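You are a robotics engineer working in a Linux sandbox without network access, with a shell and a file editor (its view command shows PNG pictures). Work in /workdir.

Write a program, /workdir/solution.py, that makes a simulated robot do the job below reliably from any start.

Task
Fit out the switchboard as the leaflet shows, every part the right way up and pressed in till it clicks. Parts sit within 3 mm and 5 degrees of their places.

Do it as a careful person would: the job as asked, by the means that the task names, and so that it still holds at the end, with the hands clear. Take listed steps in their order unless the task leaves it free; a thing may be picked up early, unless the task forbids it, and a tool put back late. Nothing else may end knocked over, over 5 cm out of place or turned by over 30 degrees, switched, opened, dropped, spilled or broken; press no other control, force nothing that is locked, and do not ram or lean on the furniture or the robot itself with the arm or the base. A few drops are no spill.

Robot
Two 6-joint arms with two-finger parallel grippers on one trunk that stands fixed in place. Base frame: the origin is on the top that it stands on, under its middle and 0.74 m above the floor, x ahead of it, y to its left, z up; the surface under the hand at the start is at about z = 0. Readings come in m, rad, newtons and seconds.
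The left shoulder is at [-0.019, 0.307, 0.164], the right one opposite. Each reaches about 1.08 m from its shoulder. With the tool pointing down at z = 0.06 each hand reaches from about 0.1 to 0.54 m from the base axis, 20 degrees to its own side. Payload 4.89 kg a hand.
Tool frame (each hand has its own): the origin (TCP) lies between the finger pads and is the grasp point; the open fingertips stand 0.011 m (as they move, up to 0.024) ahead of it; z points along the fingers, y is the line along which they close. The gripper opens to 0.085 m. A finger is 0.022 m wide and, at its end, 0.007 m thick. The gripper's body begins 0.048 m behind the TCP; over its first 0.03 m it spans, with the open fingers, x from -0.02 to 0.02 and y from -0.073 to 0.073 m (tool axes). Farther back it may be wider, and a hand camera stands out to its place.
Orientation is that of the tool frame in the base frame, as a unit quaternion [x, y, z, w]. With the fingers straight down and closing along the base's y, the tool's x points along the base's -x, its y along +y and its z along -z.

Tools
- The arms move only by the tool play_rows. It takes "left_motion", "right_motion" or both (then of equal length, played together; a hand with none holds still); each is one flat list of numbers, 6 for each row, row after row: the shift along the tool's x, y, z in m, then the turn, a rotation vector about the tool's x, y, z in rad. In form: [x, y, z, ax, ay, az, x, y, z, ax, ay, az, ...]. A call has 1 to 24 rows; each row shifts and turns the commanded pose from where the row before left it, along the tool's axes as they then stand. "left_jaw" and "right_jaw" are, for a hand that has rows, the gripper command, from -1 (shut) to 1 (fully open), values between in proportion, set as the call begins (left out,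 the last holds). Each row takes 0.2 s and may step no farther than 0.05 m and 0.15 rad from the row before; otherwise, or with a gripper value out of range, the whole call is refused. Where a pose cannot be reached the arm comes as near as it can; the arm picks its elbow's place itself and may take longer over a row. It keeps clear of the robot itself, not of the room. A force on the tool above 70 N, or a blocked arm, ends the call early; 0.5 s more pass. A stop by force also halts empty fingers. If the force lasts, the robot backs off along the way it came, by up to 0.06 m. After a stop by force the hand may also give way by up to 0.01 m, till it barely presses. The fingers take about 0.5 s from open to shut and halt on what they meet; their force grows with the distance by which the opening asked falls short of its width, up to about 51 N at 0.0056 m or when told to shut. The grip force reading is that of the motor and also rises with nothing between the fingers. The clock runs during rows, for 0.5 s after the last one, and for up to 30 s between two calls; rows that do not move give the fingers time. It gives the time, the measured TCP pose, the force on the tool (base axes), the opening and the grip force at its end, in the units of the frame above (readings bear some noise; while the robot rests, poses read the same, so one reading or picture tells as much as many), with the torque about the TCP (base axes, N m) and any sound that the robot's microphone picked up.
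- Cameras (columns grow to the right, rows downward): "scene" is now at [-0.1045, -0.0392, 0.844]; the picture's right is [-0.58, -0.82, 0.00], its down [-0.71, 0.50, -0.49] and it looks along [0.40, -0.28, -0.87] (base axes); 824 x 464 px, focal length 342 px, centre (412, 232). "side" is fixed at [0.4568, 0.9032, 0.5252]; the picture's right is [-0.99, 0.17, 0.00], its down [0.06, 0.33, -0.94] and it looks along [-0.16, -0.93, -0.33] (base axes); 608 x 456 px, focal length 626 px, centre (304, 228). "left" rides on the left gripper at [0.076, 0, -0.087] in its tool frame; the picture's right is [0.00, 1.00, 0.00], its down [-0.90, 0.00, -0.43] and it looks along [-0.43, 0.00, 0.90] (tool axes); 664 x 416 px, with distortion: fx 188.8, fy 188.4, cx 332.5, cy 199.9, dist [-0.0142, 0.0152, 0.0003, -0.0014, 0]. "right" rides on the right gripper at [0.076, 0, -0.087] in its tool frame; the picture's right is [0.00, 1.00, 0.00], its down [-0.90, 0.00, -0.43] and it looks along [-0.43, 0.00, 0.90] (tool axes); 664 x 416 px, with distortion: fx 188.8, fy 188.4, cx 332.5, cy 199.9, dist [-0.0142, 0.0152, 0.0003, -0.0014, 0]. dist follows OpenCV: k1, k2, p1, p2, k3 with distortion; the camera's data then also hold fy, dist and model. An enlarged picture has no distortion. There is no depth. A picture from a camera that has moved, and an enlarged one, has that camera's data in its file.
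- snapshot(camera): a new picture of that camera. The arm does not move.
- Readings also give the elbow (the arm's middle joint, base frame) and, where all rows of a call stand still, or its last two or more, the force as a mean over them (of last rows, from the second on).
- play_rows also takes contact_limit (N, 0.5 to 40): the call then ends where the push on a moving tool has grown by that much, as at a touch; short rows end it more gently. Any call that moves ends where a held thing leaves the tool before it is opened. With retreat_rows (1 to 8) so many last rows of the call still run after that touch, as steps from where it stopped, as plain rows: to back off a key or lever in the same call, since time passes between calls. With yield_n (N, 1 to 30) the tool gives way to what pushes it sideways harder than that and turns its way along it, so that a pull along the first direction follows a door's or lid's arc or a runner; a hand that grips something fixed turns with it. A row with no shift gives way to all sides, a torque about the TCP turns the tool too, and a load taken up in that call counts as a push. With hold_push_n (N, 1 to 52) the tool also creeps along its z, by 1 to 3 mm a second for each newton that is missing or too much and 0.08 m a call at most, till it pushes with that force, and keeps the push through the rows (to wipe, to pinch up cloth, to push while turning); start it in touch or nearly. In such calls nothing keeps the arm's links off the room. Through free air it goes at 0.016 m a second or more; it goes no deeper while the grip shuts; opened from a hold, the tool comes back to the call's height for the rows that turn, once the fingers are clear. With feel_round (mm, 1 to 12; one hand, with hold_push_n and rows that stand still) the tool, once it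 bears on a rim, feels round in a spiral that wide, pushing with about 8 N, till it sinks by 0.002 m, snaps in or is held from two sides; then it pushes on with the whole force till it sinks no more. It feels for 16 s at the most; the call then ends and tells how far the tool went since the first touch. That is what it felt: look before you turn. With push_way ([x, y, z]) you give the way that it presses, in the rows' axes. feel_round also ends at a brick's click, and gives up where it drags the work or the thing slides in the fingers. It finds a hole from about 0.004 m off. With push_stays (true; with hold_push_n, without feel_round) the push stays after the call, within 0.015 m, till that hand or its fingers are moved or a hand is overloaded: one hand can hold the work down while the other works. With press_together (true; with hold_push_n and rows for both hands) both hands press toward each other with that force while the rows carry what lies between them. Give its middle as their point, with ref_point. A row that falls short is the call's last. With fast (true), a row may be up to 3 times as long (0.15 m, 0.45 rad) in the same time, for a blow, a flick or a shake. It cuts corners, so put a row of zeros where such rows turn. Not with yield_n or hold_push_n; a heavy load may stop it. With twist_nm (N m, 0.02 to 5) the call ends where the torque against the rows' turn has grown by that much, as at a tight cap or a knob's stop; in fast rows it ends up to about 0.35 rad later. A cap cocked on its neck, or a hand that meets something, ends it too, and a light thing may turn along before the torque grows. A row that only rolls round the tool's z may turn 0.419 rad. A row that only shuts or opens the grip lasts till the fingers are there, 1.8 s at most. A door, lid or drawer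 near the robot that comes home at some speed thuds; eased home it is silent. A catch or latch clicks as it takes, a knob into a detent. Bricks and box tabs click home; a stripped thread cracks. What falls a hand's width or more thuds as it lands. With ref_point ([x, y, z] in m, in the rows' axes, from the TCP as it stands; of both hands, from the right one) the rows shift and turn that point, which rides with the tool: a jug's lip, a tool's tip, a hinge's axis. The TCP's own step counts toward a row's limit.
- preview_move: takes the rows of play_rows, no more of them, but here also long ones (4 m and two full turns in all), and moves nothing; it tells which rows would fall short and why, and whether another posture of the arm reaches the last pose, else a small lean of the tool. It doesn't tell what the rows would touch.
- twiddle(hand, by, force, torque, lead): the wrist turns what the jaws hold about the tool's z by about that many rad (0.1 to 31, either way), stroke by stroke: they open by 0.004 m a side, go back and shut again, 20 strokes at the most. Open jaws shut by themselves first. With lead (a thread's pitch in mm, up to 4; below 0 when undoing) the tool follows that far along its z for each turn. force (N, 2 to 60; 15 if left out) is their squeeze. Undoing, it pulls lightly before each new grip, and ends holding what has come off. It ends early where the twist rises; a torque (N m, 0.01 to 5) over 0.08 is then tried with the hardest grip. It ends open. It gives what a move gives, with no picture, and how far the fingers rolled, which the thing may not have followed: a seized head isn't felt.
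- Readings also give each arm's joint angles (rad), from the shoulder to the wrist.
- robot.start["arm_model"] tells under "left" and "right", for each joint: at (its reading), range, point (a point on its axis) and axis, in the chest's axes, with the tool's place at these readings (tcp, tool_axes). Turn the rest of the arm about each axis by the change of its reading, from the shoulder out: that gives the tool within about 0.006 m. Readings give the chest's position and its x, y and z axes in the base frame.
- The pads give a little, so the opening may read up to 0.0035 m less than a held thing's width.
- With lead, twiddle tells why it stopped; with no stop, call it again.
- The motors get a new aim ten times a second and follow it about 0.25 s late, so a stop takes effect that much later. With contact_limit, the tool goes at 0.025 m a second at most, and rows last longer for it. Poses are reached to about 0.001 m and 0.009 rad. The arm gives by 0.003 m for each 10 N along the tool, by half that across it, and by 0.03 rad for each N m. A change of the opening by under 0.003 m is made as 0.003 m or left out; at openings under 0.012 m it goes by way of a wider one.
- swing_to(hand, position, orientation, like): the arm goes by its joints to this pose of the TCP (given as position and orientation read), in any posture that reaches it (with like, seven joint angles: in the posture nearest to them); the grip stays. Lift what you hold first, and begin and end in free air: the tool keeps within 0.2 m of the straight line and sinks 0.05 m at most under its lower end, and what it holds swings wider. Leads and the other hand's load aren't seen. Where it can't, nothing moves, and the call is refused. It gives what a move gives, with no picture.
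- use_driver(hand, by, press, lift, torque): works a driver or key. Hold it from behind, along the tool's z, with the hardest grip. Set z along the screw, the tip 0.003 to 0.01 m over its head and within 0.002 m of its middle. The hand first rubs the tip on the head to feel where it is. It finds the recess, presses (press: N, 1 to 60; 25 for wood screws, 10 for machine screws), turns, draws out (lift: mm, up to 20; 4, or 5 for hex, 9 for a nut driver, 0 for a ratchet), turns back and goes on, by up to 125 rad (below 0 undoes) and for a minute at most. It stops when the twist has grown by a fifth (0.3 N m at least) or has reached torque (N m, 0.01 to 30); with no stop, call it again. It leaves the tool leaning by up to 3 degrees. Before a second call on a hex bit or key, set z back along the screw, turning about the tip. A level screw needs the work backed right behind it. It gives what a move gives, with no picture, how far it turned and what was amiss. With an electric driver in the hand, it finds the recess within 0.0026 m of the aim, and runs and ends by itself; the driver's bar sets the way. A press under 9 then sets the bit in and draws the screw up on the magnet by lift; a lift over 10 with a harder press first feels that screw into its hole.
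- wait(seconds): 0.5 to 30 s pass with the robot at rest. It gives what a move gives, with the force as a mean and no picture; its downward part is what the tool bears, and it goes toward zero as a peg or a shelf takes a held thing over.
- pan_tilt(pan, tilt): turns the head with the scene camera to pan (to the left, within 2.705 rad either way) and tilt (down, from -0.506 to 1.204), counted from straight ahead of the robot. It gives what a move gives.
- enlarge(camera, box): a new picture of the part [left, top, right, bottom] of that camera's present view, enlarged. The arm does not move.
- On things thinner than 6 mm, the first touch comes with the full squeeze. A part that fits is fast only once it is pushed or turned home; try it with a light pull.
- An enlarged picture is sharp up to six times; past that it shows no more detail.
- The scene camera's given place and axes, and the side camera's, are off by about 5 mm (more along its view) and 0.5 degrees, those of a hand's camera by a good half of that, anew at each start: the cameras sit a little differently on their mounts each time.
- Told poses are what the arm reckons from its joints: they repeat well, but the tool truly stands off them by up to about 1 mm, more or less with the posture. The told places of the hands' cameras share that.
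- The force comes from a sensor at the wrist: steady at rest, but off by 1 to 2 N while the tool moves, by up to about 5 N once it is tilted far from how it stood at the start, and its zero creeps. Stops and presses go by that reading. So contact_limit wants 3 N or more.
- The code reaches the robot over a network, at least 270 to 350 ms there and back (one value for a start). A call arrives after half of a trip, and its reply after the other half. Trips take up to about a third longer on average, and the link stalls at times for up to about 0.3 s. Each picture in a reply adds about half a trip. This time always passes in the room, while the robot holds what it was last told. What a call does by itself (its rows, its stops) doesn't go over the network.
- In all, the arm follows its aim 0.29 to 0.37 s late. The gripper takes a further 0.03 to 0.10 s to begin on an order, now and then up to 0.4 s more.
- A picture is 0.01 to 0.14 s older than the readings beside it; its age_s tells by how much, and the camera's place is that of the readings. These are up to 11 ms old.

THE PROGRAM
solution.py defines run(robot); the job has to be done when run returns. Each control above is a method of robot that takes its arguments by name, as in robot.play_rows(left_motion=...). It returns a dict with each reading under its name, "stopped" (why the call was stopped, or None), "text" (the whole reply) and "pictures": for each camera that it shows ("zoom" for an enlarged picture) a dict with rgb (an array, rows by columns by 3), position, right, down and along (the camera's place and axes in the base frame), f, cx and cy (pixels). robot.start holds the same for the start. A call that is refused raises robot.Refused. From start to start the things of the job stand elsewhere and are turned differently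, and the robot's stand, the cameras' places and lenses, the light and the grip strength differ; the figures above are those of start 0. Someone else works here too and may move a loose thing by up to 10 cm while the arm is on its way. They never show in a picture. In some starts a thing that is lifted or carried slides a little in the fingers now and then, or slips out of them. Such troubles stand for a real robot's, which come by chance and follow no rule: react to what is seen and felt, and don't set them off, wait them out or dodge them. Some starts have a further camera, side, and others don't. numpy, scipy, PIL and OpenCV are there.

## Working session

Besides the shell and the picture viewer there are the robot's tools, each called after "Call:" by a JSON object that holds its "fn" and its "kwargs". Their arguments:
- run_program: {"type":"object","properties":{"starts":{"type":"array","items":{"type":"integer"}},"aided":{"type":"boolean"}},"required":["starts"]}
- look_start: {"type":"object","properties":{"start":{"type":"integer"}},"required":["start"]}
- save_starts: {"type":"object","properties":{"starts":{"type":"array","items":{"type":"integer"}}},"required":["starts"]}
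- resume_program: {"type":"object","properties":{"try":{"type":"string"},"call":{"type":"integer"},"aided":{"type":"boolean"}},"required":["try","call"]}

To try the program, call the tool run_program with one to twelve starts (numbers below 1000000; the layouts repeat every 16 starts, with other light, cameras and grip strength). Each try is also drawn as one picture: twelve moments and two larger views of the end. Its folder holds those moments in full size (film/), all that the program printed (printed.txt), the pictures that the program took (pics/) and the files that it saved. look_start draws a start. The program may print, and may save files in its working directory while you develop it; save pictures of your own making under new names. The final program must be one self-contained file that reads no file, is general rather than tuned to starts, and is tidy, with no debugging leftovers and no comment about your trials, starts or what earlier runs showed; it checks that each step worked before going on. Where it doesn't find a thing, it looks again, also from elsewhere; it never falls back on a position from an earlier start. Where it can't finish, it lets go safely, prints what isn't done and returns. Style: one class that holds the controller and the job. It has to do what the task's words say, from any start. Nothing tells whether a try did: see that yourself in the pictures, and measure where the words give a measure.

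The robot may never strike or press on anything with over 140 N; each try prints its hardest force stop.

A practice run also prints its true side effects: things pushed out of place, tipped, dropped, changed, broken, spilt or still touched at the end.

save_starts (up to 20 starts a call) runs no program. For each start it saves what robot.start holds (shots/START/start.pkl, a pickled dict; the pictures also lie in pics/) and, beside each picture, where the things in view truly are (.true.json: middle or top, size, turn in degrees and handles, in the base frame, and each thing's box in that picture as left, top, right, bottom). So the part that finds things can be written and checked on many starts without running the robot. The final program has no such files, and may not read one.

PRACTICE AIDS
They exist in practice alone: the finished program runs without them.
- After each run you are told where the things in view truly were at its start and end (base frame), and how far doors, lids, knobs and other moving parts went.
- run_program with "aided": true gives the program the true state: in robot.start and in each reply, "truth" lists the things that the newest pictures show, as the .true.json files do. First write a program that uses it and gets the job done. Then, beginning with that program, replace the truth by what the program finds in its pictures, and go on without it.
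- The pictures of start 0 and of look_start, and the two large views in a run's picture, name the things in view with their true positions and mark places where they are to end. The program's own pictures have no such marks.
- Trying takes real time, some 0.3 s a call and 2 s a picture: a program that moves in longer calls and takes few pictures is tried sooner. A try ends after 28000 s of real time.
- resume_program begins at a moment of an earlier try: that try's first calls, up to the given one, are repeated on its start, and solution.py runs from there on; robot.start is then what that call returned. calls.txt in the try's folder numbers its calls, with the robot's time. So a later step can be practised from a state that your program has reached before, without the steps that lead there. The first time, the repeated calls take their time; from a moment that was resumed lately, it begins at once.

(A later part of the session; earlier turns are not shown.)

```bash
cd /workdir; ls dev; wc -l dev/*.py; cat dev/build.sh
```

```text
an1.py
build.sh
c1.py
core.py
detect.py
devtools.py
e1.py
e2.py
job.py
kin.py
lib.py
m1.py
m10.py
m11.py
m2.py
m3.py
m4.py
m5.py
m6.py
m7.py
m8.py
m9.py
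off.py
parts.py
paths.py
probe1.py
robot0.py
sv.py
t1.py
t2.py
t3.py
xlib.py
   29 dev/an1.py
   33 dev/c1.py
  268 dev/core.py
  186 dev/detect.py
   29 dev/devtools.py
   26 dev/e1.py
   23 dev/e2.py
  185 dev/job.py
   13 dev/kin.py
    4 dev/lib.py
   29 dev/m1.py
   11 dev/m10.py
   11 dev/m11.py
   16 dev/m2.py
   11 dev/m3.py
   10 dev/m4.py
   39 dev/m5.py
   33 dev/m6.py
   12 dev/m7.py
   13 dev/m8.py
    6 dev/m9.py
   82 dev/off.py
  158 dev/parts.py
  152 dev/paths.py
   28 dev/probe1.py
   30 dev/robot0.py
   17 dev/sv.py
   15 dev/t1.py
   12 dev/t2.py
   10 dev/t3.py
   76 dev/xlib.py
 1567 total
#!/bin/bash
# usage: build.sh [tail file]  -> solution.py
cd /workdir/dev
if [ -z "$1" ]; then cat core.py parts.py detect.py paths.py job.py main.py; else cat core.py parts.py detect.py paths.py job.py devtools.py $1; fi > ../solution.py
python3 -m py_compile ../solution.py
```

```bash
cd /workdir; cat dev/core.py
```

```text
from types import SimpleNamespace as Record

import cv2
import numpy as np
from scipy.optimize import least_squares
from scipy.spatial.transform import Rotation

MM = 0.001
EX, EY, EZ = np.eye(3)


# ---------------------------------------------------------------- geometry

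def unit(v):
    return v / np.maximum(np.linalg.norm(v, axis=-1, keepdims=True), 1e-12)


def wrap(angle, period=2 * np.pi):
    return (angle + period / 2) % period - period / 2


def rigid(shift=(0, 0, 0), turn=(0, 0, 0)):
    """The 4 x 4 pose with this shift and this rotation vector."""
    pose = np.eye(4)
    pose[:3, :3] = cv2.Rodrigues(np.array(turn, float))[0]
    pose[:3, 3] = shift
    return pose


def flat(x, y, z, yaw=0.0):
    return rigid((x, y, z), (0, 0, yaw))


def inverse(pose):
    back = np.eye(4)
    back[:3, :3] = pose[:3, :3].T
    back[:3, 3] = -pose[:3, :3].T @ pose[:3, 3]
    return back


def twist(pose):
    """Shift and rotation vector of a pose, as six numbers."""
    return np.r_[pose[:3, 3], Rotation.from_matrix(pose[:3, :3]).as_rotvec()]


def apply(pose, points):
    return np.asarray(points, float) @ pose[:3, :3].T + pose[:3, 3]


def yaw_of(pose):
    return np.arctan2(pose[1, 0], pose[0, 0])


def project(view, points):
    local = apply(inverse(view.pose), points)
    return view.f * local[..., :2] / np.maximum(local[..., 2:], 1e-3) + view.centre


def back_project(view, pixels, height):
    """Where the rays of these pixels meet the level plane at this height."""
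    slopes = (np.asarray(pixels, float) - view.centre) / view.f
    rays = np.concatenate([slopes, np.ones_like(slopes[..., :1])], -1) @ view.pose[:3, :3].T
    eye = view.pose[:3, 3]
    return eye + rays * (height - eye[2]) / np.minimum(rays[..., 2:], -1e-3)


def sample(image, pixels):
    """Bilinear samples of an image at an (n, m, 2) array of pixels."""
    return cv2.remap(image, pixels.astype(np.float32), None, cv2.INTER_LINEAR,
                     borderMode=cv2.BORDER_REPLICATE)


def hidden(points, eye, solids, grow=0.0):
    """Which points lie behind one of the solids, each a (pose, rows of low and high corner)."""
    result = np.zeros(len(points), bool)
    for pose, boxes in solids:
        back = inverse(pose)
        start = apply(back, points)[:, None]
        way = apply(back, eye) - start
        way[np.abs(way) < 1e-9] = 1e-9
        low, high = (boxes[:, :3] - grow - start) / way, (boxes[:, 3:] + grow - start) / way
        enter, leave = np.minimum(low, high).max(-1), np.maximum(low, high).min(-1)
        result |= ((enter < leave) & (leave > 0) & (enter < 1)).any(1)
    return result


# ------------------------------------------------------------- edge models
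# An edge model is an array of samples. Each row holds a point, the edge's direction, the
# normals of the two faces that meet there, the radius that rounds it and the length it
# stands for. The builders take millimetres.

def edge(start, end, face, side, radius=0.0, step=2.0):
    start, end, face, side = (np.array(v, float) for v in (start, end, face, side))
    length = np.linalg.norm(end - start)
    count = max(1, int(length / step))
    points = start + np.outer((np.arange(count) + 0.5) / count, end - start) - radius * (face + side)
    rest = np.r_[unit(end - start), face, side, radius * MM, length / count * MM]
    return np.c_[points * MM, np.tile(rest, (count, 1))]


def outline(x, y, width, length, z, face=1, inward=False, radius=0.0, corner=0.6, step=2.0):
    """The four level edges of a block's top (face 1) or bottom (-1), or of a window."""
    rows = []
    for side, along, reach, span in ((EX, EY, width, length), (EY, EX, length, width)):
        for sign in (1, -1):
            middle, half = np.array([x, y, z]) + sign * side * reach / 2, along * (span / 2 - corner)
            rows.append(edge(middle - half, middle + half, face * EZ,
                             -sign * side if inward else sign * side, radius, step))
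    return np.vstack(rows)


def uprights(x, y, width, length, low, high, radius=0.0, step=2.0):
    return np.vstack([edge((x + i * width / 2, y + j * length / 2, low),
                           (x + i * width / 2, y + j * length / 2, high), i * EX, j * EY, radius, step)
                      for i in (1, -1) for j in (1, -1)])


def circle(x, y, z, radius, face=1):
    """The top (face 1) or bottom (-1) rim of an upright cylinder, or a painted dot."""
    count = int(np.clip(4 * radius, 8, 40))
    angles = 2 * np.pi * np.arange(count) / count
    out = np.c_[np.cos(angles), np.sin(angles), np.zeros(count)]
    return np.c_[((x, y, z) + radius * out) * MM, np.cross(EZ, out), np.tile(face * EZ, (count, 1)), out,
                 np.zeros(count), np.full(count, min(2 * np.pi / count, 0.35) * radius * MM)]


def flanks(x, y, low, high, radius):
    """The two lines along which an upright cylinder is seen against its background."""
    ends, none = ((x, y, low), (x, y, high)), np.zeros(3)
    return np.vstack([edge(*ends, none, none, radius, 1.0), edge(*ends[::-1], none, none, radius, 1.0)])


def block(x, y, width, length, low, high):
    return np.array([x - width / 2, y - length / 2, low, x + width / 2, y + length / 2, high]) * MM


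def visible_edges(view, model, pose, solids=()):
    """The samples of a model that a view shows: points in the model's frame, pixels, normals."""
    eye = apply(inverse(pose), view.pose[:3, 3])
    points, along, face, side = (model.edges[:, i:i + 3] for i in (0, 3, 6, 9))
    sight = unit(eye - points)
    facing, siding = (face * sight).sum(1), (side * sight).sum(1)
    round_flank = ~face.any(1)
    across = unit(np.cross(along, sight))
    across[(across * (face + side)).sum(1) < 0] *= -1
    crease = (facing > 0) & (siding > 0)
    points = points + model.edges[:, 12:13] * np.where(crease[:, None], unit(face + side), across)
    keep = round_flank | (facing > 0.08) | (siding > 0.15)
    keep &= np.abs((along * sight).sum(1)) < 0.93
    keep &= ~(crease & (np.minimum(facing, siding) < 0.04))
    keep[keep] = ~hidden(points[keep] + sight[keep] * MM, eye, [(np.eye(4), model.inner)], -0.3 * MM)
    world = apply(pose, points)
    pixels = project(view, world)
    size = np.array(view.image.shape[1::-1])
    keep &= ((pixels > 4) & (pixels < size - 5)).all(1)
    keep[keep] = ~hidden(world[keep], view.pose[:3, 3], list(solids) + view.solids, 0.8 * MM)
    points, world, pixels = points[keep], world[keep], pixels[keep]
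    stride = project(view, world + (along[keep] * model.edges[keep, 13:]) @ pose[:3, :3].T) - pixels
    trust = np.where(crease[keep] & (model.edges[keep, 12] > 0), 0.25, 1.0)
    scale = view.f / apply(inverse(view.pose), world)[:, 2]
    return Record(points=points, pixels=pixels, stride=stride, trust=trust, scale=scale, keep=keep,
                  normal=unit(stride[:, ::-1] * (1, -1)))


def edge_strength(view, seen, reach):
    """Colour gradient across each seen edge sample, at each whole pixel within the reach."""
    offsets = np.arange(-reach - 1, reach + 2)
    line = seen.pixels[:, None] + offsets[:, None] * seen.normal[:, None]
    profile = np.mean([sample(view.image, line + share * seen.stride[:, None])
                       for share in (-0.4, -0.2, 0, 0.2, 0.4)], 0)
    slope = np.linalg.norm(profile[:, 2:] - profile[:, :-2], axis=-1)
    return slope * 100 / (profile[:, 1:-1].mean(-1) + 30)


def match_edges(view, model, pose, solids, reach):
    """Pair the model's visible samples with the picture's edges within the reach (metres)."""
    seen = visible_edges(view, model, pose, solids)
    if len(seen.points) == 0:
        seen.found, seen.weight = seen.pixels, seen.trust
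        return seen
    limit = np.maximum(reach * seen.scale, 1.5)
    span = int(limit.max()) + 2
    strength = edge_strength(view, seen, span)
    offsets = np.arange(-span + 1, span)
    left, middle, right = strength[:, :-2], strength[:, 1:-1], strength[:, 2:]
    peaks = (middle >= left) & (middle > right) & (np.abs(offsets) <= limit[:, None] + 0.5)
    merit = peaks * middle * np.exp(-(offsets / limit[:, None]) ** 2)
    best, rows = merit.argmax(1), np.arange(len(merit))
    left, middle, right = left[rows, best], middle[rows, best], right[rows, best]
    shift = offsets[best] + 0.5 * (left - right) / np.minimum(left - 2 * middle + right, -1e-6)
    clear = merit[rows, best] > 0
    seen.found = seen.pixels + np.where(clear, shift, 0)[:, None] * seen.normal
    seen.weight = clear * seen.trust * np.clip((middle - 2.5) / 6, 0, 1)
    return seen


def edge_errors(view, seen, pose):
    """Distance in metres of each matched sample from its edge in the picture."""
    return ((project(view, apply(pose, seen.points)) - seen.found) * seen.normal).sum(1) / seen.scale


def edge_slopes(view, seen, pose):
    """How each sample's distance changes with a small shift and turn in the model's frame."""
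    slopes = (seen.pixels - view.centre) / view.f
    push = np.c_[seen.normal, -(slopes * seen.normal).sum(1)] @ view.pose[:3, :3].T @ pose[:3, :3]
    return np.c_[push, np.cross(seen.points, push)]


def search_poses(view, model, pose, solids, moves, slack=0.15 * MM, most=1):
    """Of many small moves in the model's frame, take those that lay most edges on edges."""
    seen = visible_edges(view, model, pose, solids)
    if len(seen.points) < 8:
        return [pose]
    slopes = (edge_slopes(view, seen, pose).T * seen.scale).astype(np.float32)
    span = min(int(np.abs(moves[::len(moves) // 500 + 1] @ slopes).max()) + 2, 150)
    strength = np.tanh(np.maximum(edge_strength(view, seen, span) - 2, 0) / 12).astype(np.float32)
    strength = cv2.dilate(strength, np.ones((1, 2 * int(slack * np.median(seen.scale) + 0.5) + 1)))
    some = np.arange(0, len(strength), len(strength) // 300 + 1)
    scores = np.concatenate([
        strength[some, np.clip(batch.astype(np.float32) @ slopes[:, some] + span + 0.5, 0, 2 * span).astype(int)]
        @ seen.trust[some] for batch in np.array_split(moves, len(moves) // 4000 + 1)])
    best = []
    for move in moves[np.argsort(-scores)[:300]]:
        if len(best) < most and all(np.std((move - other) @ slopes / seen.scale) > 2 * slack for other in best):
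            best.append(move)
    return [pose @ rigid(move[:3], move[3:]) for move in best]


def search_pose(view, model, pose, solids, moves):
    return search_poses(view, model, pose, solids, moves)[0]


def move_grid(*ranges):
    """All combinations of moves; each range is (direction as six numbers, extent, step)."""
    steps = [np.arange(-round(extent / step), round(extent / step) + 1) * step for _, extent, step in ranges]
    amounts = np.stack(np.meshgrid(*steps), -1).reshape(-1, len(ranges))
    return amounts @ np.array([direction for direction, _, _ in ranges], float)


def refine_pose(views, model, pose, spread, solids=(), reaches=(0.9, 0.6, 0.4, 0.35), prior=None):
    """Fit a pose to the edges in the views; spread is the prior's deviation in the model's frame."""
    prior = pose if prior is None else prior
    stiffness = np.diag(1 / np.square(spread))
    support = count = 0
    for reach in reaches:
        matches = [(view, match_edges(view, model, pose, solids, reach * MM)) for view in views]
        matches = [(view, seen) for view, seen in matches if len(seen.points)]
        if not matches:
            return Record(pose=pose, support=0.0, count=0)
        weight = np.concatenate([seen.weight for _, seen in matches])
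        slopes = np.vstack([edge_slopes(view, seen, pose) for view, seen in matches])
        grain = np.concatenate([np.maximum(0.3 * reach * MM, 0.4 / seen.scale) for _, seen in matches])
        for _ in range(4):
            errors = np.concatenate([edge_errors(view, seen, pose) for view, seen in matches])
            robust = weight / (1 + (errors / grain) ** 2) / (3 * grain) ** 2
            step = np.linalg.solve(slopes.T * robust @ slopes + stiffness,
                                   -slopes.T @ (robust * errors) - stiffness @ twist(inverse(prior) @ pose))
            pose = pose @ rigid(step[:3], step[3:])
        count = sum(seen.trust.sum() for _, seen in matches)
        support = (weight * (np.abs(errors) < 2 * grain)).sum() / count
    return Record(pose=pose, support=support, count=count)


def rectify(view, pose, half_width, half_length, pitch):
    """The picture as it lies on the x-y plane of a pose: x to the right, y upward."""
    xs, ys = np.arange(-half_width, half_width, pitch), np.arange(half_length, -half_length, -pitch)
    grid = np.stack([*np.meshgrid(xs + pitch / 2, ys - pitch / 2), np.zeros((len(ys), len(xs)))], -1)
    return sample(view.image, project(view, apply(pose, grid)))
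```

```bash
cd /workdir; cat dev/parts.py
```

```text
# --------------------------------------------------------------- the parts
# A part's frame has its origin under its middle, x along the rows and y toward its top.
# A paint is the log of brightness, of red over green and of blue over green, less the table's.

PAINTS = {
    'table': (0, 0, 0), 'white': (0.75, 0.14, 0.04), 'cream': (0.65, 0.16, -0.07),
    'grey': (0.33, 0.12, 0.09), 'slate': (0.07, 0.1, 0.11), 'dark': (-0.45, 0.12, 0.09),
    'black': (-1.0, 0.12, 0.09), 'red': (0.0, 1.0, 0.02),
    'yellow': (0.31, 0.29, -0.8), 'green': (-0.18, -0.9, -0.67), 'blue': (0.07, -0.28, 0.52),
    'orange': (0.12, 0.62, -1.0), 'pink': (0.2, 0.49, 0.12),
}
UNIT = 22.37
ROW_Y = 30
FRAME_TOP = 14
FACE_LOW, FACE_TOP = 22, 30
NO_EDGES = np.zeros((0, 14))


def dot(paint, x, y, z, radius):
    edges = circle(x, y, z, radius)
    return Record(paint=paint, corners=edges[:, :3], edges=edges)


def patch(paint, x, y, z, width, length, edges=None, **style):
    corners = np.array([(x + i * width / 2, y + j * length / 2, z)
                        for i, j in ((1, 1), (-1, 1), (-1, -1), (1, -1))]) * MM
    return Record(paint=paint, corners=corners,
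                  edges=outline(x, y, width, length, z, **style) if edges is None else edges)


def lettering(paint, y, width):
    return patch(paint, 0, y, FACE_TOP, width, 2, NO_EDGES)


def make_kind(family, size, marks, edges=(), inner=(), turns=2):
    """A kind of part. Its first mark is its face; turns is how many ways that outline fits."""
    return Record(family=family, size=np.array(size) * MM, marks=marks, turns=turns, inner=np.array(inner),
                  edges=np.vstack([mark.edges for mark in marks] + list(edges)))


def make_module(units, paint, marks, edges=(), inner=(), height=FACE_TOP):
    width = units * UNIT - 0.6
    body = width - 1.9
    edges = [*edges, outline(0, 0, width, 45, FACE_LOW, -1, radius=0.6),
             uprights(0, 0, width, 45, FACE_LOW + 1, FACE_TOP - 1, 0.6),
             uprights(0, 0, body, 38, 3.5, FACE_LOW - 1), outline(0, 0, body, 38, 3, -1)]
    inner = [*inner, block(0, 0, width, 45, FACE_LOW, FACE_TOP), block(0, 0, body, 38, 3, FACE_LOW)]
    face = patch(paint, 0, 0, FACE_TOP, width, 45, radius=0.6)
    return make_kind('module', (width, 45, height), [face, *marks], edges, inner, 2 * units)


def make_switch(paint, bar):
    paddle = [edge((side * 9.05, -19, 33.8), (side * 9.05, 19, 31.3), EZ, side * EX) for side in (1, -1)]
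    paddle.append(edge((-9, -19, 33.8), (9, -19, 33.8), EZ, -EY))
    return make_module(1, paint, [patch(bar, 0, 12.85, 31.7, 10, 3.6, corner=0.3, step=1)], paddle,
                       [block(0, -10, 18.1, 18, FACE_TOP, 32.4)], 33.8)


def make_regulator(paint, dots, word):
    angles = np.radians(205 - 46 * np.arange(6))
    marks = [dot(dots, 17.25 * np.cos(angle), 17.25 * np.sin(angle), FACE_TOP, 1.2 + 0.25 * index)
             for index, angle in enumerate(angles)]
    return make_module(2, paint, [*marks, lettering('slate', -18.5, word)],
                       [circle(0, 0, 39, 3)], [block(0, 0, 5, 5, FACE_TOP, 39)], 40)


def make_socket(paint):
    return make_module(2, paint, [dot('dark', 0, 13, FACE_TOP, 3.7)] + [
        mark for side in (1, -1)
        for mark in (dot('dark', side * 8.2, 3, FACE_TOP, 2.35), dot('black', side * 9.5, -7, FACE_TOP, 2.9))])


def make_knob(paint, radius):
    return make_kind('knob', (2 * radius, 2 * radius, 16), [dot(paint, 0, 0, 14, radius)],
                     [circle(0, 0, 16, radius - 2), flanks(0, 0, 1, 13, radius), circle(0, 0, 0, radius, -1)],
                     [block(0, 0, 1.4 * radius, 1.4 * radius, 0, 14)], 1)


def make_plug(paint, width, length, high, marks, inner=(), height=None):
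    return make_kind('plug', (width, length, height or high),
                     [patch(paint, 0, 0, high, width, length, radius=4.3, corner=4.3), *marks],
                     [uprights(0, 0, width, length, 4.3, high - 4.3, 4.3),
                      outline(0, 0, width, length, 0, -1, radius=4.3, corner=4.3)],
                     [block(0, 0, width - 2.6, length - 2.6, 1.3, high - 1.3), *inner], 1)


def make_plate(paint, width, length, high, thick, windows, rail, marks=()):
    face = patch(paint, 0, 0, high, width, length, radius=0.5, corner=7, step=4)
    holes = [patch('table', x, y, high, wide, long, inward=True, step=4) for x, y, wide, long in windows]
    far, end = windows[0][1] + windows[0][3] / 2, max(x + wide / 2 for x, _, wide, _ in windows)
    bars = [(0, 0, width, rail)]
    for side in (1, -1):
        bars += [(0, side * (far + length / 2) / 2, width, length / 2 - far),
                 (side * (end + width / 2) / 2, 0, width / 2 - end, length)]
    lower = [outline(x, y, wide, long, high - thick, -1, inward=True, step=4) for x, y, wide, long in windows]
    return make_kind('plate', (width, length, high), [face, *holes, *marks], lower,
                     [block(*bar, high - thick, high) for bar in bars], 2 if marks else 1)


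def make_box():
    rim = patch('white', 0, 0, BOX_RIM, 244, 144, radius=0.9, corner=7, step=4)
    edges = [outline(0, 0, 244, 144, 8, -1, corner=7, step=4)]
    walls = [wall for side in (1, -1) for wall in (block(side * 120, 0, 4, 144, 0, BOX_RIM - 0.4),
                                                   block(0, side * 70, 244, 4, 0, BOX_RIM - 0.4))]
    return make_kind('box', (244, 144, BOX_RIM), [rim], edges, walls, 1)


def slots():
    """Each module of the leaflet, in its order, with its middle on the grid frame."""
    for y, row in ((ROW_Y, TOP_ROW), (-ROW_Y, BOTTOM_ROW)):
        left = -4.5 * UNIT
        for name in row:
            width = UNIT * round(KINDS[name].size[0] / MM / UNIT)
            yield name, left + width / 2, y
            left += width


def make_frame():
    windows = []
    for name, x, y in slots():
        half = KINDS[name].size[0] / MM / 2 - 0.45
        left, right = max(x - half, -99.6), min(x + half, 99.6)
        windows.append(((left + right) / 2, y, right - left, 39))
    arrow = Record(paint='yellow', edges=NO_EDGES,
                   corners=np.array([(-10, 54, FRAME_TOP), (10, 54, FRAME_TOP), (0, 66, FRAME_TOP)]) * MM)
    return make_plate('slate', 240, 140, FRAME_TOP, 4, windows, 21, [arrow])


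BOX_RIM = 54.2
TOP_ROW = ('pilot lamp', 'rocker switch', 'rocker switch', 'rocker switch', 'bell push',
           'fan regulator', 'dimmer')
BOTTOM_ROW = ('power switch', 'white socket', 'rocker switch', 'rocker switch', 'charging port',
              'power switch', 'grey socket')
KINDS = {
    'box': make_box(),
    'cover plate': make_plate('cream', 252, 152, 12, 6, [(0, y, 201.8, 46) for y in (ROW_Y, -ROW_Y)], 14),
    'rocker switch': make_switch('white', 'dark'),
    'power switch': make_switch('red', 'white'),
    'pilot lamp': make_module(1, 'white', [patch('green', 0, 7.5, 32.5, 15, 19, radius=1, corner=1),
                                           lettering('slate', -13, 16)], height=32.5),
    'bell push': make_module(1, 'yellow', [dot('dark', 0, -6, 33, 8), lettering('slate', 13, 15)], height=33),
    'charging port': make_module(1, 'dark', [patch('white', 0, 5, FACE_TOP, 14.2, 7.2, step=1),
                                             patch('blue', 0, 5, FACE_TOP, 12.2, 5.2, NO_EDGES),
                                             lettering('white', -12, 12)]),
    'fan regulator': make_regulator('white', 'blue', 12),
    'dimmer': make_regulator('grey', 'orange', 18),
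    'white socket': make_socket('white'),
    'grey socket': make_socket('grey'),
    'blue knob': make_knob('blue', 13.85),
    'orange knob': make_knob('orange', 11.9),
    'night light': make_plug('pink', 35.7, 33.8, 20.3, [patch('white', 0, 0, 26, 27, 27, NO_EDGES)],
                             [block(0, 0, 29, 29, 20, 42)], 46),
    'phone adaptor': make_plug('dark', 35.6, 21.5, 42.3, [patch('white', 0, 0, 42.3, 13.4, 6, step=1),
                                                          patch('dark', 0, 0, 42.3, 11.4, 4, NO_EDGES)]),
}
KINDS['grid frame'] = make_frame()
```

```bash
cd /workdir; cat dev/detect.py dev/paths.py
```

```text
# ---------------------------------------------------------- finding things

SHIFT_X, SHIFT_Y, SHIFT_Z, TURN_X, TURN_Y, TURN_Z = np.eye(6)
WORK_AREA = np.array([(0.0, -1.1), (0.62, 0.2)])


def log_colours(image):
    logs = np.log(image + 6)
    return np.dstack([logs.mean(-1), logs[..., 0] - logs[..., 1], logs[..., 2] - logs[..., 1]])


def pixel_grid(view):
    return np.dstack(np.meshgrid(*map(np.arange, view.image.shape[1::-1])))


def table_tint(views):
    """The commonest tint on the work area, which is the table's."""
    tints = []
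    for view in views:
        ground = back_project(view, pixel_grid(view), 0)[..., :2]
        inside = ((ground > WORK_AREA[0]) & (ground < WORK_AREA[1])).all(-1)
        tints.append(cv2.GaussianBlur(log_colours(view.image), (0, 0), 2)[inside][::5, 1:])
    counts, *steps = np.histogram2d(*np.vstack(tints).T, bins=120, range=[(-0.6, 0.6)] * 2)
    peak = np.unravel_index(cv2.GaussianBlur(counts, (0, 0), 1.5).argmax(), counts.shape)
    return np.array([step[index] + 0.005 for step, index in zip(steps, peak)])


def paint_map(view, tint):
    """Each pixel's log colour, less that of the table near it."""
    colours = log_colours(cv2.GaussianBlur(view.image, (0, 0), 0.7))
    smooth = cv2.GaussianBlur(colours, (0, 0), 2)
    table = (np.linalg.norm(smooth[..., 1:] - tint, axis=-1) < 0.05).astype(np.float32)
    sums = cv2.resize(np.dstack([colours[..., 0] * table, table]), None, fx=1 / 8, fy=1 / 8,
                      interpolation=cv2.INTER_AREA)
    sums = cv2.GaussianBlur(sums, (0, 0), 4) + 0.01 * sums.mean((0, 1)) + 1e-9
    brightness = cv2.resize(sums[..., 0] / sums[..., 1], table.shape[::-1])
    return (colours - np.dstack([brightness, np.broadcast_to(tint, (*table.shape, 2))])).astype(np.float32)


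def paint_share(paints, name):
    """For each pixel, the odds that it shows this paint rather than the table or anything else."""
    paint = np.array(PAINTS[name], np.float32)
    chroma = 0.06 + 0.25 * np.linalg.norm(paint[1:] - PAINTS['grey'][1:])
    own = np.exp(-0.5 * (((paints - paint) / (0.25, chroma, chroma)) ** 2).sum(-1))
    table = np.exp(-0.5 * ((paints / (0.3, 0.05, 0.05)) ** 2).sum(-1))
    return (own / (own + table + 0.08)).astype(np.float32)


def fill(canvas, corners, value):
    cv2.fillPoly(canvas, [np.rint(corners * 16).astype(np.int32)], value, cv2.LINE_8, 4)


def stencil(kind, yaw, pitch):
    """Weights that reward the face's paint on the face, and fine it around the face and in its windows."""
    half = int(np.hypot(*kind.size[:2]) / 2 / pitch) + 5
    face, plain = np.zeros((2, 6 * half + 3, 6 * half + 3), np.float32)
    turn = flat(0, 0, 0, yaw)
    for index, mark in enumerate(kind.marks):
        corners = apply(turn, mark.corners)[:, :2] * (3, -3) / pitch + 3 * half + 1
        if index == 0 or mark.paint == 'table':
            fill(face, corners, float(index == 0))
        fill(plain, corners, float(index == 0))
    ring = cv2.dilate(face, cv2.getStructuringElement(cv2.MORPH_ELLIPSE, (19, 19))) - face
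    weights = plain / plain.sum() - ring / ring.sum()
    return 9 * cv2.resize(weights, (2 * half + 1,) * 2, interpolation=cv2.INTER_AREA)


def rough_places(view, paints, kind, most):
    """Upright poses at which the view shows this kind's outline in its paint, the likeliest first."""
    height = kind.marks[0].corners[0, 2] + (REST_TOP * MM if kind.family == 'plug' else 0)
    pitch = np.clip(kind.size[:2].max() / 30, 1.3 * MM, 4 * MM)
    ground = back_project(view, pixel_grid(view)[::15, ::15], height).reshape(-1, 3)[:, :2]
    low, high = np.maximum(ground.min(0), WORK_AREA[0]), np.minimum(ground.max(0), WORK_AREA[1])
    if (high - low < 10 * pitch).any():
        return []
    xs, ys = np.arange(low[0], high[0], pitch), np.arange(high[1], low[1], -pitch)
    pixels = project(view, np.dstack([*np.meshgrid(xs, ys), np.full((len(ys), len(xs)), height)]))
    share = cv2.GaussianBlur(paint_share(paints, kind.marks[0].paint), (0, 0),
                             0.3 * pitch * view.f / (view.pose[2, 3] - height))
    share = cv2.remap(share, pixels.astype(np.float32), None, cv2.INTER_LINEAR)
    lopsided = len(kind.marks) > 1 and kind.turns == 2
    span = 1 if kind.family == 'knob' else 90 if kind.turns == 4 else 360 if lopsided else 180
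    yaws = np.radians(np.arange(0, span, 10 if kind.size[0] < 0.1 else 5) - 90)
    scores = np.array([cv2.filter2D(share, -1, stencil(kind, yaw, pitch), borderType=cv2.BORDER_CONSTANT)
                       for yaw in yaws])
    best = scores.max(0)
    reach = int(kind.size[:2].min() / pitch) | 1
    rows, columns = np.nonzero((best > 0.27) & (best == cv2.dilate(best, np.ones((reach, reach)))))
    found = [Record(score=best[row, column],
                    pose=flat(xs[column], ys[row], height - kind.marks[0].corners[0, 2],
                              yaws[scores[:, row, column].argmax()]))
             for row, column in zip(rows, columns)]
    return sorted(found, key=lambda place: -place.score)[:most]


def likeness(view, kind, pose, solids=()):
    """How well the marks on a face agree with the picture, from -1 to 1; None if too little shows."""
    outlines = [project(view, apply(pose, mark.corners)) for mark in kind.marks]
    size = np.array(view.image.shape[1::-1])
    low, high = (np.clip(bound, 0, size).astype(int) for bound in (outlines[0].min(0), outlines[0].max(0) + 1))
    if (high - low < 8).any():
        return None
    drawn = np.full((*(high - low)[::-1], 3), PAINTS[kind.marks[0].paint], np.float32)
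    face = np.zeros(drawn.shape[:2], np.uint8)
    middle = kind.marks[0].corners.mean(0)
    inset = middle + (kind.marks[0].corners - middle) * (1 - 4.5 * MM / kind.size)
    fill(face, project(view, apply(pose, inset)) - low, 1)
    for mark, corners in zip(kind.marks[1:], outlines[1:]):
        fill(drawn, corners - low, PAINTS[mark.paint])
    rows, columns = np.nonzero(face)
    level = Record(**{**vars(view), 'pose': inverse(pose) @ view.pose})
    points = apply(pose, back_project(level, np.c_[columns, rows] + low, middle[2]))
    clear = ~hidden(points, view.pose[:3, 3], list(solids) + view.solids, MM)
    if clear.sum() < 0.4 * cv2.contourArea(outlines[0].astype(np.float32)):
        return None
    blur = max(1.0, 0.4 * MM * view.f / np.linalg.norm(pose[:3, 3] - view.pose[:3, 3]))
    seen = log_colours(view.image[low[1]:high[1], low[0]:high[0]])
    pair = [cv2.GaussianBlur(image, (0, 0), sigma)[rows[clear], columns[clear]]
            for image, sigma in ((drawn, np.hypot(blur, 0.6)), (seen, 0.7 * blur))]
    slopes = np.c_[np.ones(clear.sum()), rows[clear], columns[clear]]
    pair = [(values - slopes @ np.linalg.lstsq(slopes, values, rcond=None)[0]).ravel() for values in pair]
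    return float(unit(pair[0]) @ unit(pair[1]))


def level_moves(kind, extent, turn):
    """Moves in a part's own plane, in steps that its edges can tell apart."""
    step = max(0.4 * MM, extent / 10)
    ranges = [(SHIFT_X, extent, step), (SHIFT_Y, extent, step)]
    if kind.family != 'knob':
        ranges.append((TURN_Z, turn, max(2 * step / kind.size[:2].max(), turn / 6)))
    return move_grid(*ranges)


def fit_level(views, kind, pose, extent, turn, solids=(), lift=0.3 * MM):
    """Fit a part that lies level within this extent and turn of a pose."""
    for share in (1, 0.3) if extent > 3 * MM else (1,):
        pose = search_pose(views[0], kind, pose, solids, level_moves(kind, extent * share, turn * share))
    spin = 1e-5 if kind.family == 'knob' else 0.05
    grain = max(1.0, 1.5e3 * np.linalg.norm(pose[:3, 3] - views[0].pose[:3, 3]) / views[0].f)
    return refine_pose(views, kind, pose, (3 * MM, 3 * MM, lift, 1e-4, 1e-4, spin), solids,
                       np.array([0.9, 0.6, 0.45, 0.4]) * grain)


def recognise(view, name, place):
    """Fit a kind at a rough place, turn it the way its marks lie and rate the result."""
    kind = KINDS[name]
    extent, turn = (3 * MM, 0.12) if kind.size[0] < 0.1 else (7 * MM, 0.06)
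    fit = fit_level([view], kind, place.pose, extent, turn)
    alike = 0.7
    if len(kind.marks) > 1:
        ways = [fit.pose @ flat(0, 0, 0, 2 * np.pi * way / kind.turns) for way in range(kind.turns)]
        rates = [likeness(view, kind, way) or 0 for way in ways]
        fit, alike = fit_level([view], kind, ways[np.argmax(rates)], extent / 3, turn / 3), max(rates)
    return Record(name=name, pose=fit.pose, merit=max(alike, 0) * np.sqrt(place.score * fit.support),
                  detail=(place.score, fit.support, alike))


def footprint(thing, grow=0.0):
    size = KINDS[thing.name].size[:2] + 2 * grow
    return tuple(thing.pose[:2, 3] / MM), tuple(size / MM), np.degrees(yaw_of(thing.pose))


def overlap(first, second):
    return cv2.rotatedRectangleIntersection(first, second)[0] != cv2.INTERSECT_NONE


def find_things(views, tint, names):
    """The things of these kinds that stand in the views, each once, the surest first."""
    found = []
    for view in views:
        paints = paint_map(view, tint)
        for name in names:
            most = 7 if name == 'rocker switch' else 4 if KINDS[name].size[0] < 0.1 else 1
            found += [recognise(view, name, place) for place in rough_places(view, paints, KINDS[name], most)]
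    kept = []
    for thing in sorted(found, key=lambda thing: -thing.merit):
        if thing.merit > LEAST_MERIT and not any(overlap(footprint(thing, -4 * MM), footprint(other, -4 * MM))
                                                 for other in kept):
            kept.append(thing)
    return kept


LEAST_MERIT = 0.15
REST_TOP = 21.6


# ------------------------------------------------------- the arm and its hand

ARM_BASE = np.array([0.06, -0.42])
CAMERA_TILT = np.radians(25.5)
TOLD_MOUNT = np.array([[0, -np.cos(CAMERA_TILT), -np.sin(CAMERA_TILT), 0.0765], [1, 0, 0, 0],
                       [0, -np.sin(CAMERA_TILT), np.cos(CAMERA_TILT), -0.0874], [0, 0, 0, 1]])
FULL_OPENING = 0.085
FINGER_WIDTH = 0.022
CLEAR_RADIUS = 0.27


def pointing_down(position, heading, lean=0.0):
    """A tool pose with its camera toward the heading; a positive lean raises the camera."""
    return flat(*position, heading) @ rigid(turn=(np.pi, 0, 0)) @ rigid(turn=(0, lean, 0))


def raised(pose, height):
    return rigid((0, 0, height)) @ pose


def tip_reach(opening):
    """How far ahead of the TCP the fingertips stand at this opening."""
    return 0.011 + 0.057 * (np.sqrt(1 - (opening / 0.114 - 0.103) ** 2) - 0.767)


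def finger_boxes(opening):
    """The fingers and the gripper's body in the tool frame."""
    gap, tip = opening / 2, tip_reach(opening)
    boxes = [(-0.04, -0.045, -0.14, 0.04, 0.045, -0.048)]
    for side in (1, -1):
        for half, depth, front, back in ((0.011, 0.008, tip, tip - 0.014), (0.011, 0.014, tip - 0.014, -0.02),
                                         (0.02, 0.075 - gap, -0.02, -0.07)):
            near, far = sorted((side * gap, side * (gap + depth)))
            boxes.append((-half, near, back, half, far, front))
    return np.array(boxes)


def straight(start, end, stride=0.045, swing=0.14):
    """Poses along a straight move, without its start."""
    shift, turn = end[:3, 3] - start[:3, 3], twist(inverse(start) @ end)[3:]
    count = int(np.ceil(max(np.linalg.norm(shift) / stride, np.linalg.norm(turn) / swing, 1)))
    return [rigid(shift * share) @ start @ rigid(turn=turn * share) for share in np.arange(1, count + 1) / count]


def bearing(points):
    return np.arctan2(points[..., 1] - ARM_BASE[1], points[..., 0] - ARM_BASE[0])


def attitude(pose):
    """A tool's lean, and its heading from its bearing, counted so that the last joint never wraps."""
    axis = np.cross(-EZ, pose[:3, 2])
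    lean = unit(axis) * np.arctan2(np.linalg.norm(axis), -pose[2, 2])
    wrist = pose[:3, 3] - 0.242 * pose[:3, 2]
    shoulder = bearing(wrist) - np.arcsin(min(1, 0.134 / np.linalg.norm(wrist[:2] - ARM_BASE)))
    heading = shoulder + (yaw_of(rigid(turn=-lean) @ pose) - shoulder) % (2 * np.pi)
    return np.r_[lean, heading - bearing(pose[:3, 3])]


def detour(start, end):
    """Poses from one pose to another that keep away from the arm's own base, without the start."""
    shares = np.linspace(0, 1, 200)[:, None]
    points = (1 - shares) * start[:3, 3] + shares * end[:3, 3]
    ring = ARM_BASE[0] + np.sqrt(np.maximum(CLEAR_RADIUS ** 2 - (points[:, 1] - ARM_BASE[1]) ** 2, 0))
    ramp = np.minimum(shares, 1 - shares)[:, 0] * np.linalg.norm(end[:2, 3] - start[:2, 3])
    points[:, 0] += np.clip(ring - points[:, 0], 0, 2 * ramp)
    angles = (1 - shares) * attitude(start) + shares * attitude(end)
    angles[:, 3] += bearing(points)
    steps = np.maximum(np.linalg.norm(np.diff(points, axis=0), axis=1) / 0.044,
                       np.linalg.norm(np.diff(angles, axis=0), axis=1) / 0.135)
    covered = np.r_[0, np.cumsum(steps + 1e-9)]
    marks = np.linspace(0, covered[-1], int(covered[-1]) + 2)[1:]
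    states = np.array([np.interp(marks, covered, column) for column in np.c_[points, angles].T]).T
    return [rigid(state[:3], state[3:6]) @ pointing_down((0, 0, 0), state[6]) for state in states]


def route(start, end, height):
    """Poses that rise to a height, cross over and come down on the end pose."""
    up, over = (raised(pose, max(0, height - pose[2, 3])) for pose in (start, end))
    return ((straight(start, up) if up[2, 3] > start[2, 3] else []) + detour(up, over)
            + (straight(over, end) if over[2, 3] > end[2, 3] else []))


def rows_between(poses):
    return [float(number) for before, after in zip(poses, poses[1:]) for number in twist(inverse(before) @ after)]


def make_grip(point, heading, lean, width):
    """A way to hold a part: the tool's pose in its frame, with the fingertips' middle at a point (mm)."""
    pose = pointing_down(np.array(point) * MM, np.radians(heading), np.radians(lean))
    return Record(pose=pose @ rigid((0, 0, -tip_reach(width * MM))), width=width * MM)


def box_corners(low, high):
    return np.stack(np.meshgrid(*zip(low, high)), -1).reshape(-1, 3)


def surroundings(kind, pose, margin):
    """The corners of a part's bounds, grown sideways by a margin."""
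    half = kind.size[:2] / 2 + margin
    return apply(pose, box_corners((*-half, 0), (*half, kind.size[2])))


def solve_mount(views, box, mount):
    """Fit the hand camera's true place on the tool, and the box's pose, to views of the box."""
    kind = KINDS['box']
    spread = np.r_[[3 * MM] * 3, [0.008] * 3, 0.01, 0.02, 0.02, 0.5 * MM, 0.05, [0.35 * MM] * 3 * len(views)]
    focals = [view.f for view in views]

    def arrange(state):
        for view, focal, slack in zip(views, focals, state[11:].reshape(-1, 3)):
            view.pose, view.f = rigid(slack) @ view.tool @ mount @ rigid(state[:3], state[3:6]), focal * (1 + state[6])
        return box @ flat(*state[7:11])

    def residuals(state):
        pose = arrange(state)
        return np.concatenate([state / spread] + [
            edge_errors(view, seen, pose) * seen.scale * np.sqrt(seen.weight) for view, seen in matches])

    state = np.zeros(len(spread))
    poses = [fit_level([view], kind, box, 8 * MM, 0.03, lift=3 * MM).pose for view in views]
    for reach in (1.2, 1.2, 0.8):
        matches = [(view, match_edges(view, kind, pose, (), reach * MM)) for view, pose in zip(views, poses)]
        state = least_squares(residuals, state, loss='cauchy', f_scale=0.7, x_scale=spread).x
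        poses = [arrange(state)] * len(views)
    return mount @ rigid(state[:3], state[3:6]), poses[0], state


def fit_held(view, kind, pose, grip, expected):
    """Fit a part in the fingers: near its last pose if that is as well borne out as expected, else widely."""
    axes, pivot = grip.pose[:3, :3].T, apply(grip.pose, (0, 0, tip_reach(grip.width) - 4 * MM))
    closing = np.abs(axes[1]) > 0.7
    spread = np.r_[np.where(closing, 0.6 * MM, 1.5 * MM), np.where(closing, 0.03, 0.012)]
    near = refine_pose([view], kind, pose, spread)
    if near.support > expected:
        return near
    step = MM / np.clip(kind.size[:2].max() / 2, 0.025, 0.06)
    moves = move_grid(*[(np.r_[axis, 0, 0, 0], extent, MM) for axis, extent in zip(axes, (5 * MM, 0, 5 * MM))],
                      *[(np.r_[np.cross(pivot, axis), axis], extent, step)
                        for axis, extent in zip(axes, (0.08, 0.16, 0.05))])
    fits = [refine_pose([view], kind, start, 2 * spread, reaches=(1.6, 1.2, 0.9, 0.6, 0.4, 0.35))
            for start in search_poses(view, kind, pose, (), moves, 0.5 * MM, 8)]
    wide = max(fits, key=lambda fit: fit.support)
    return wide if wide.support > near.support + 0.03 else near


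def assembly(parts):
    """One edge model of the box with these parts, each a name and a shift from the box's origin."""
    placed = [(KINDS['box'], np.zeros(3))] + [(KINDS[name], shift) for name, shift in parts]
    return Record(edges=np.vstack([kind.edges + np.r_[shift, np.zeros(11)] for kind, shift in placed]),
                  inner=np.vstack([kind.inner + np.tile(shift, 2) for kind, shift in placed]))
```

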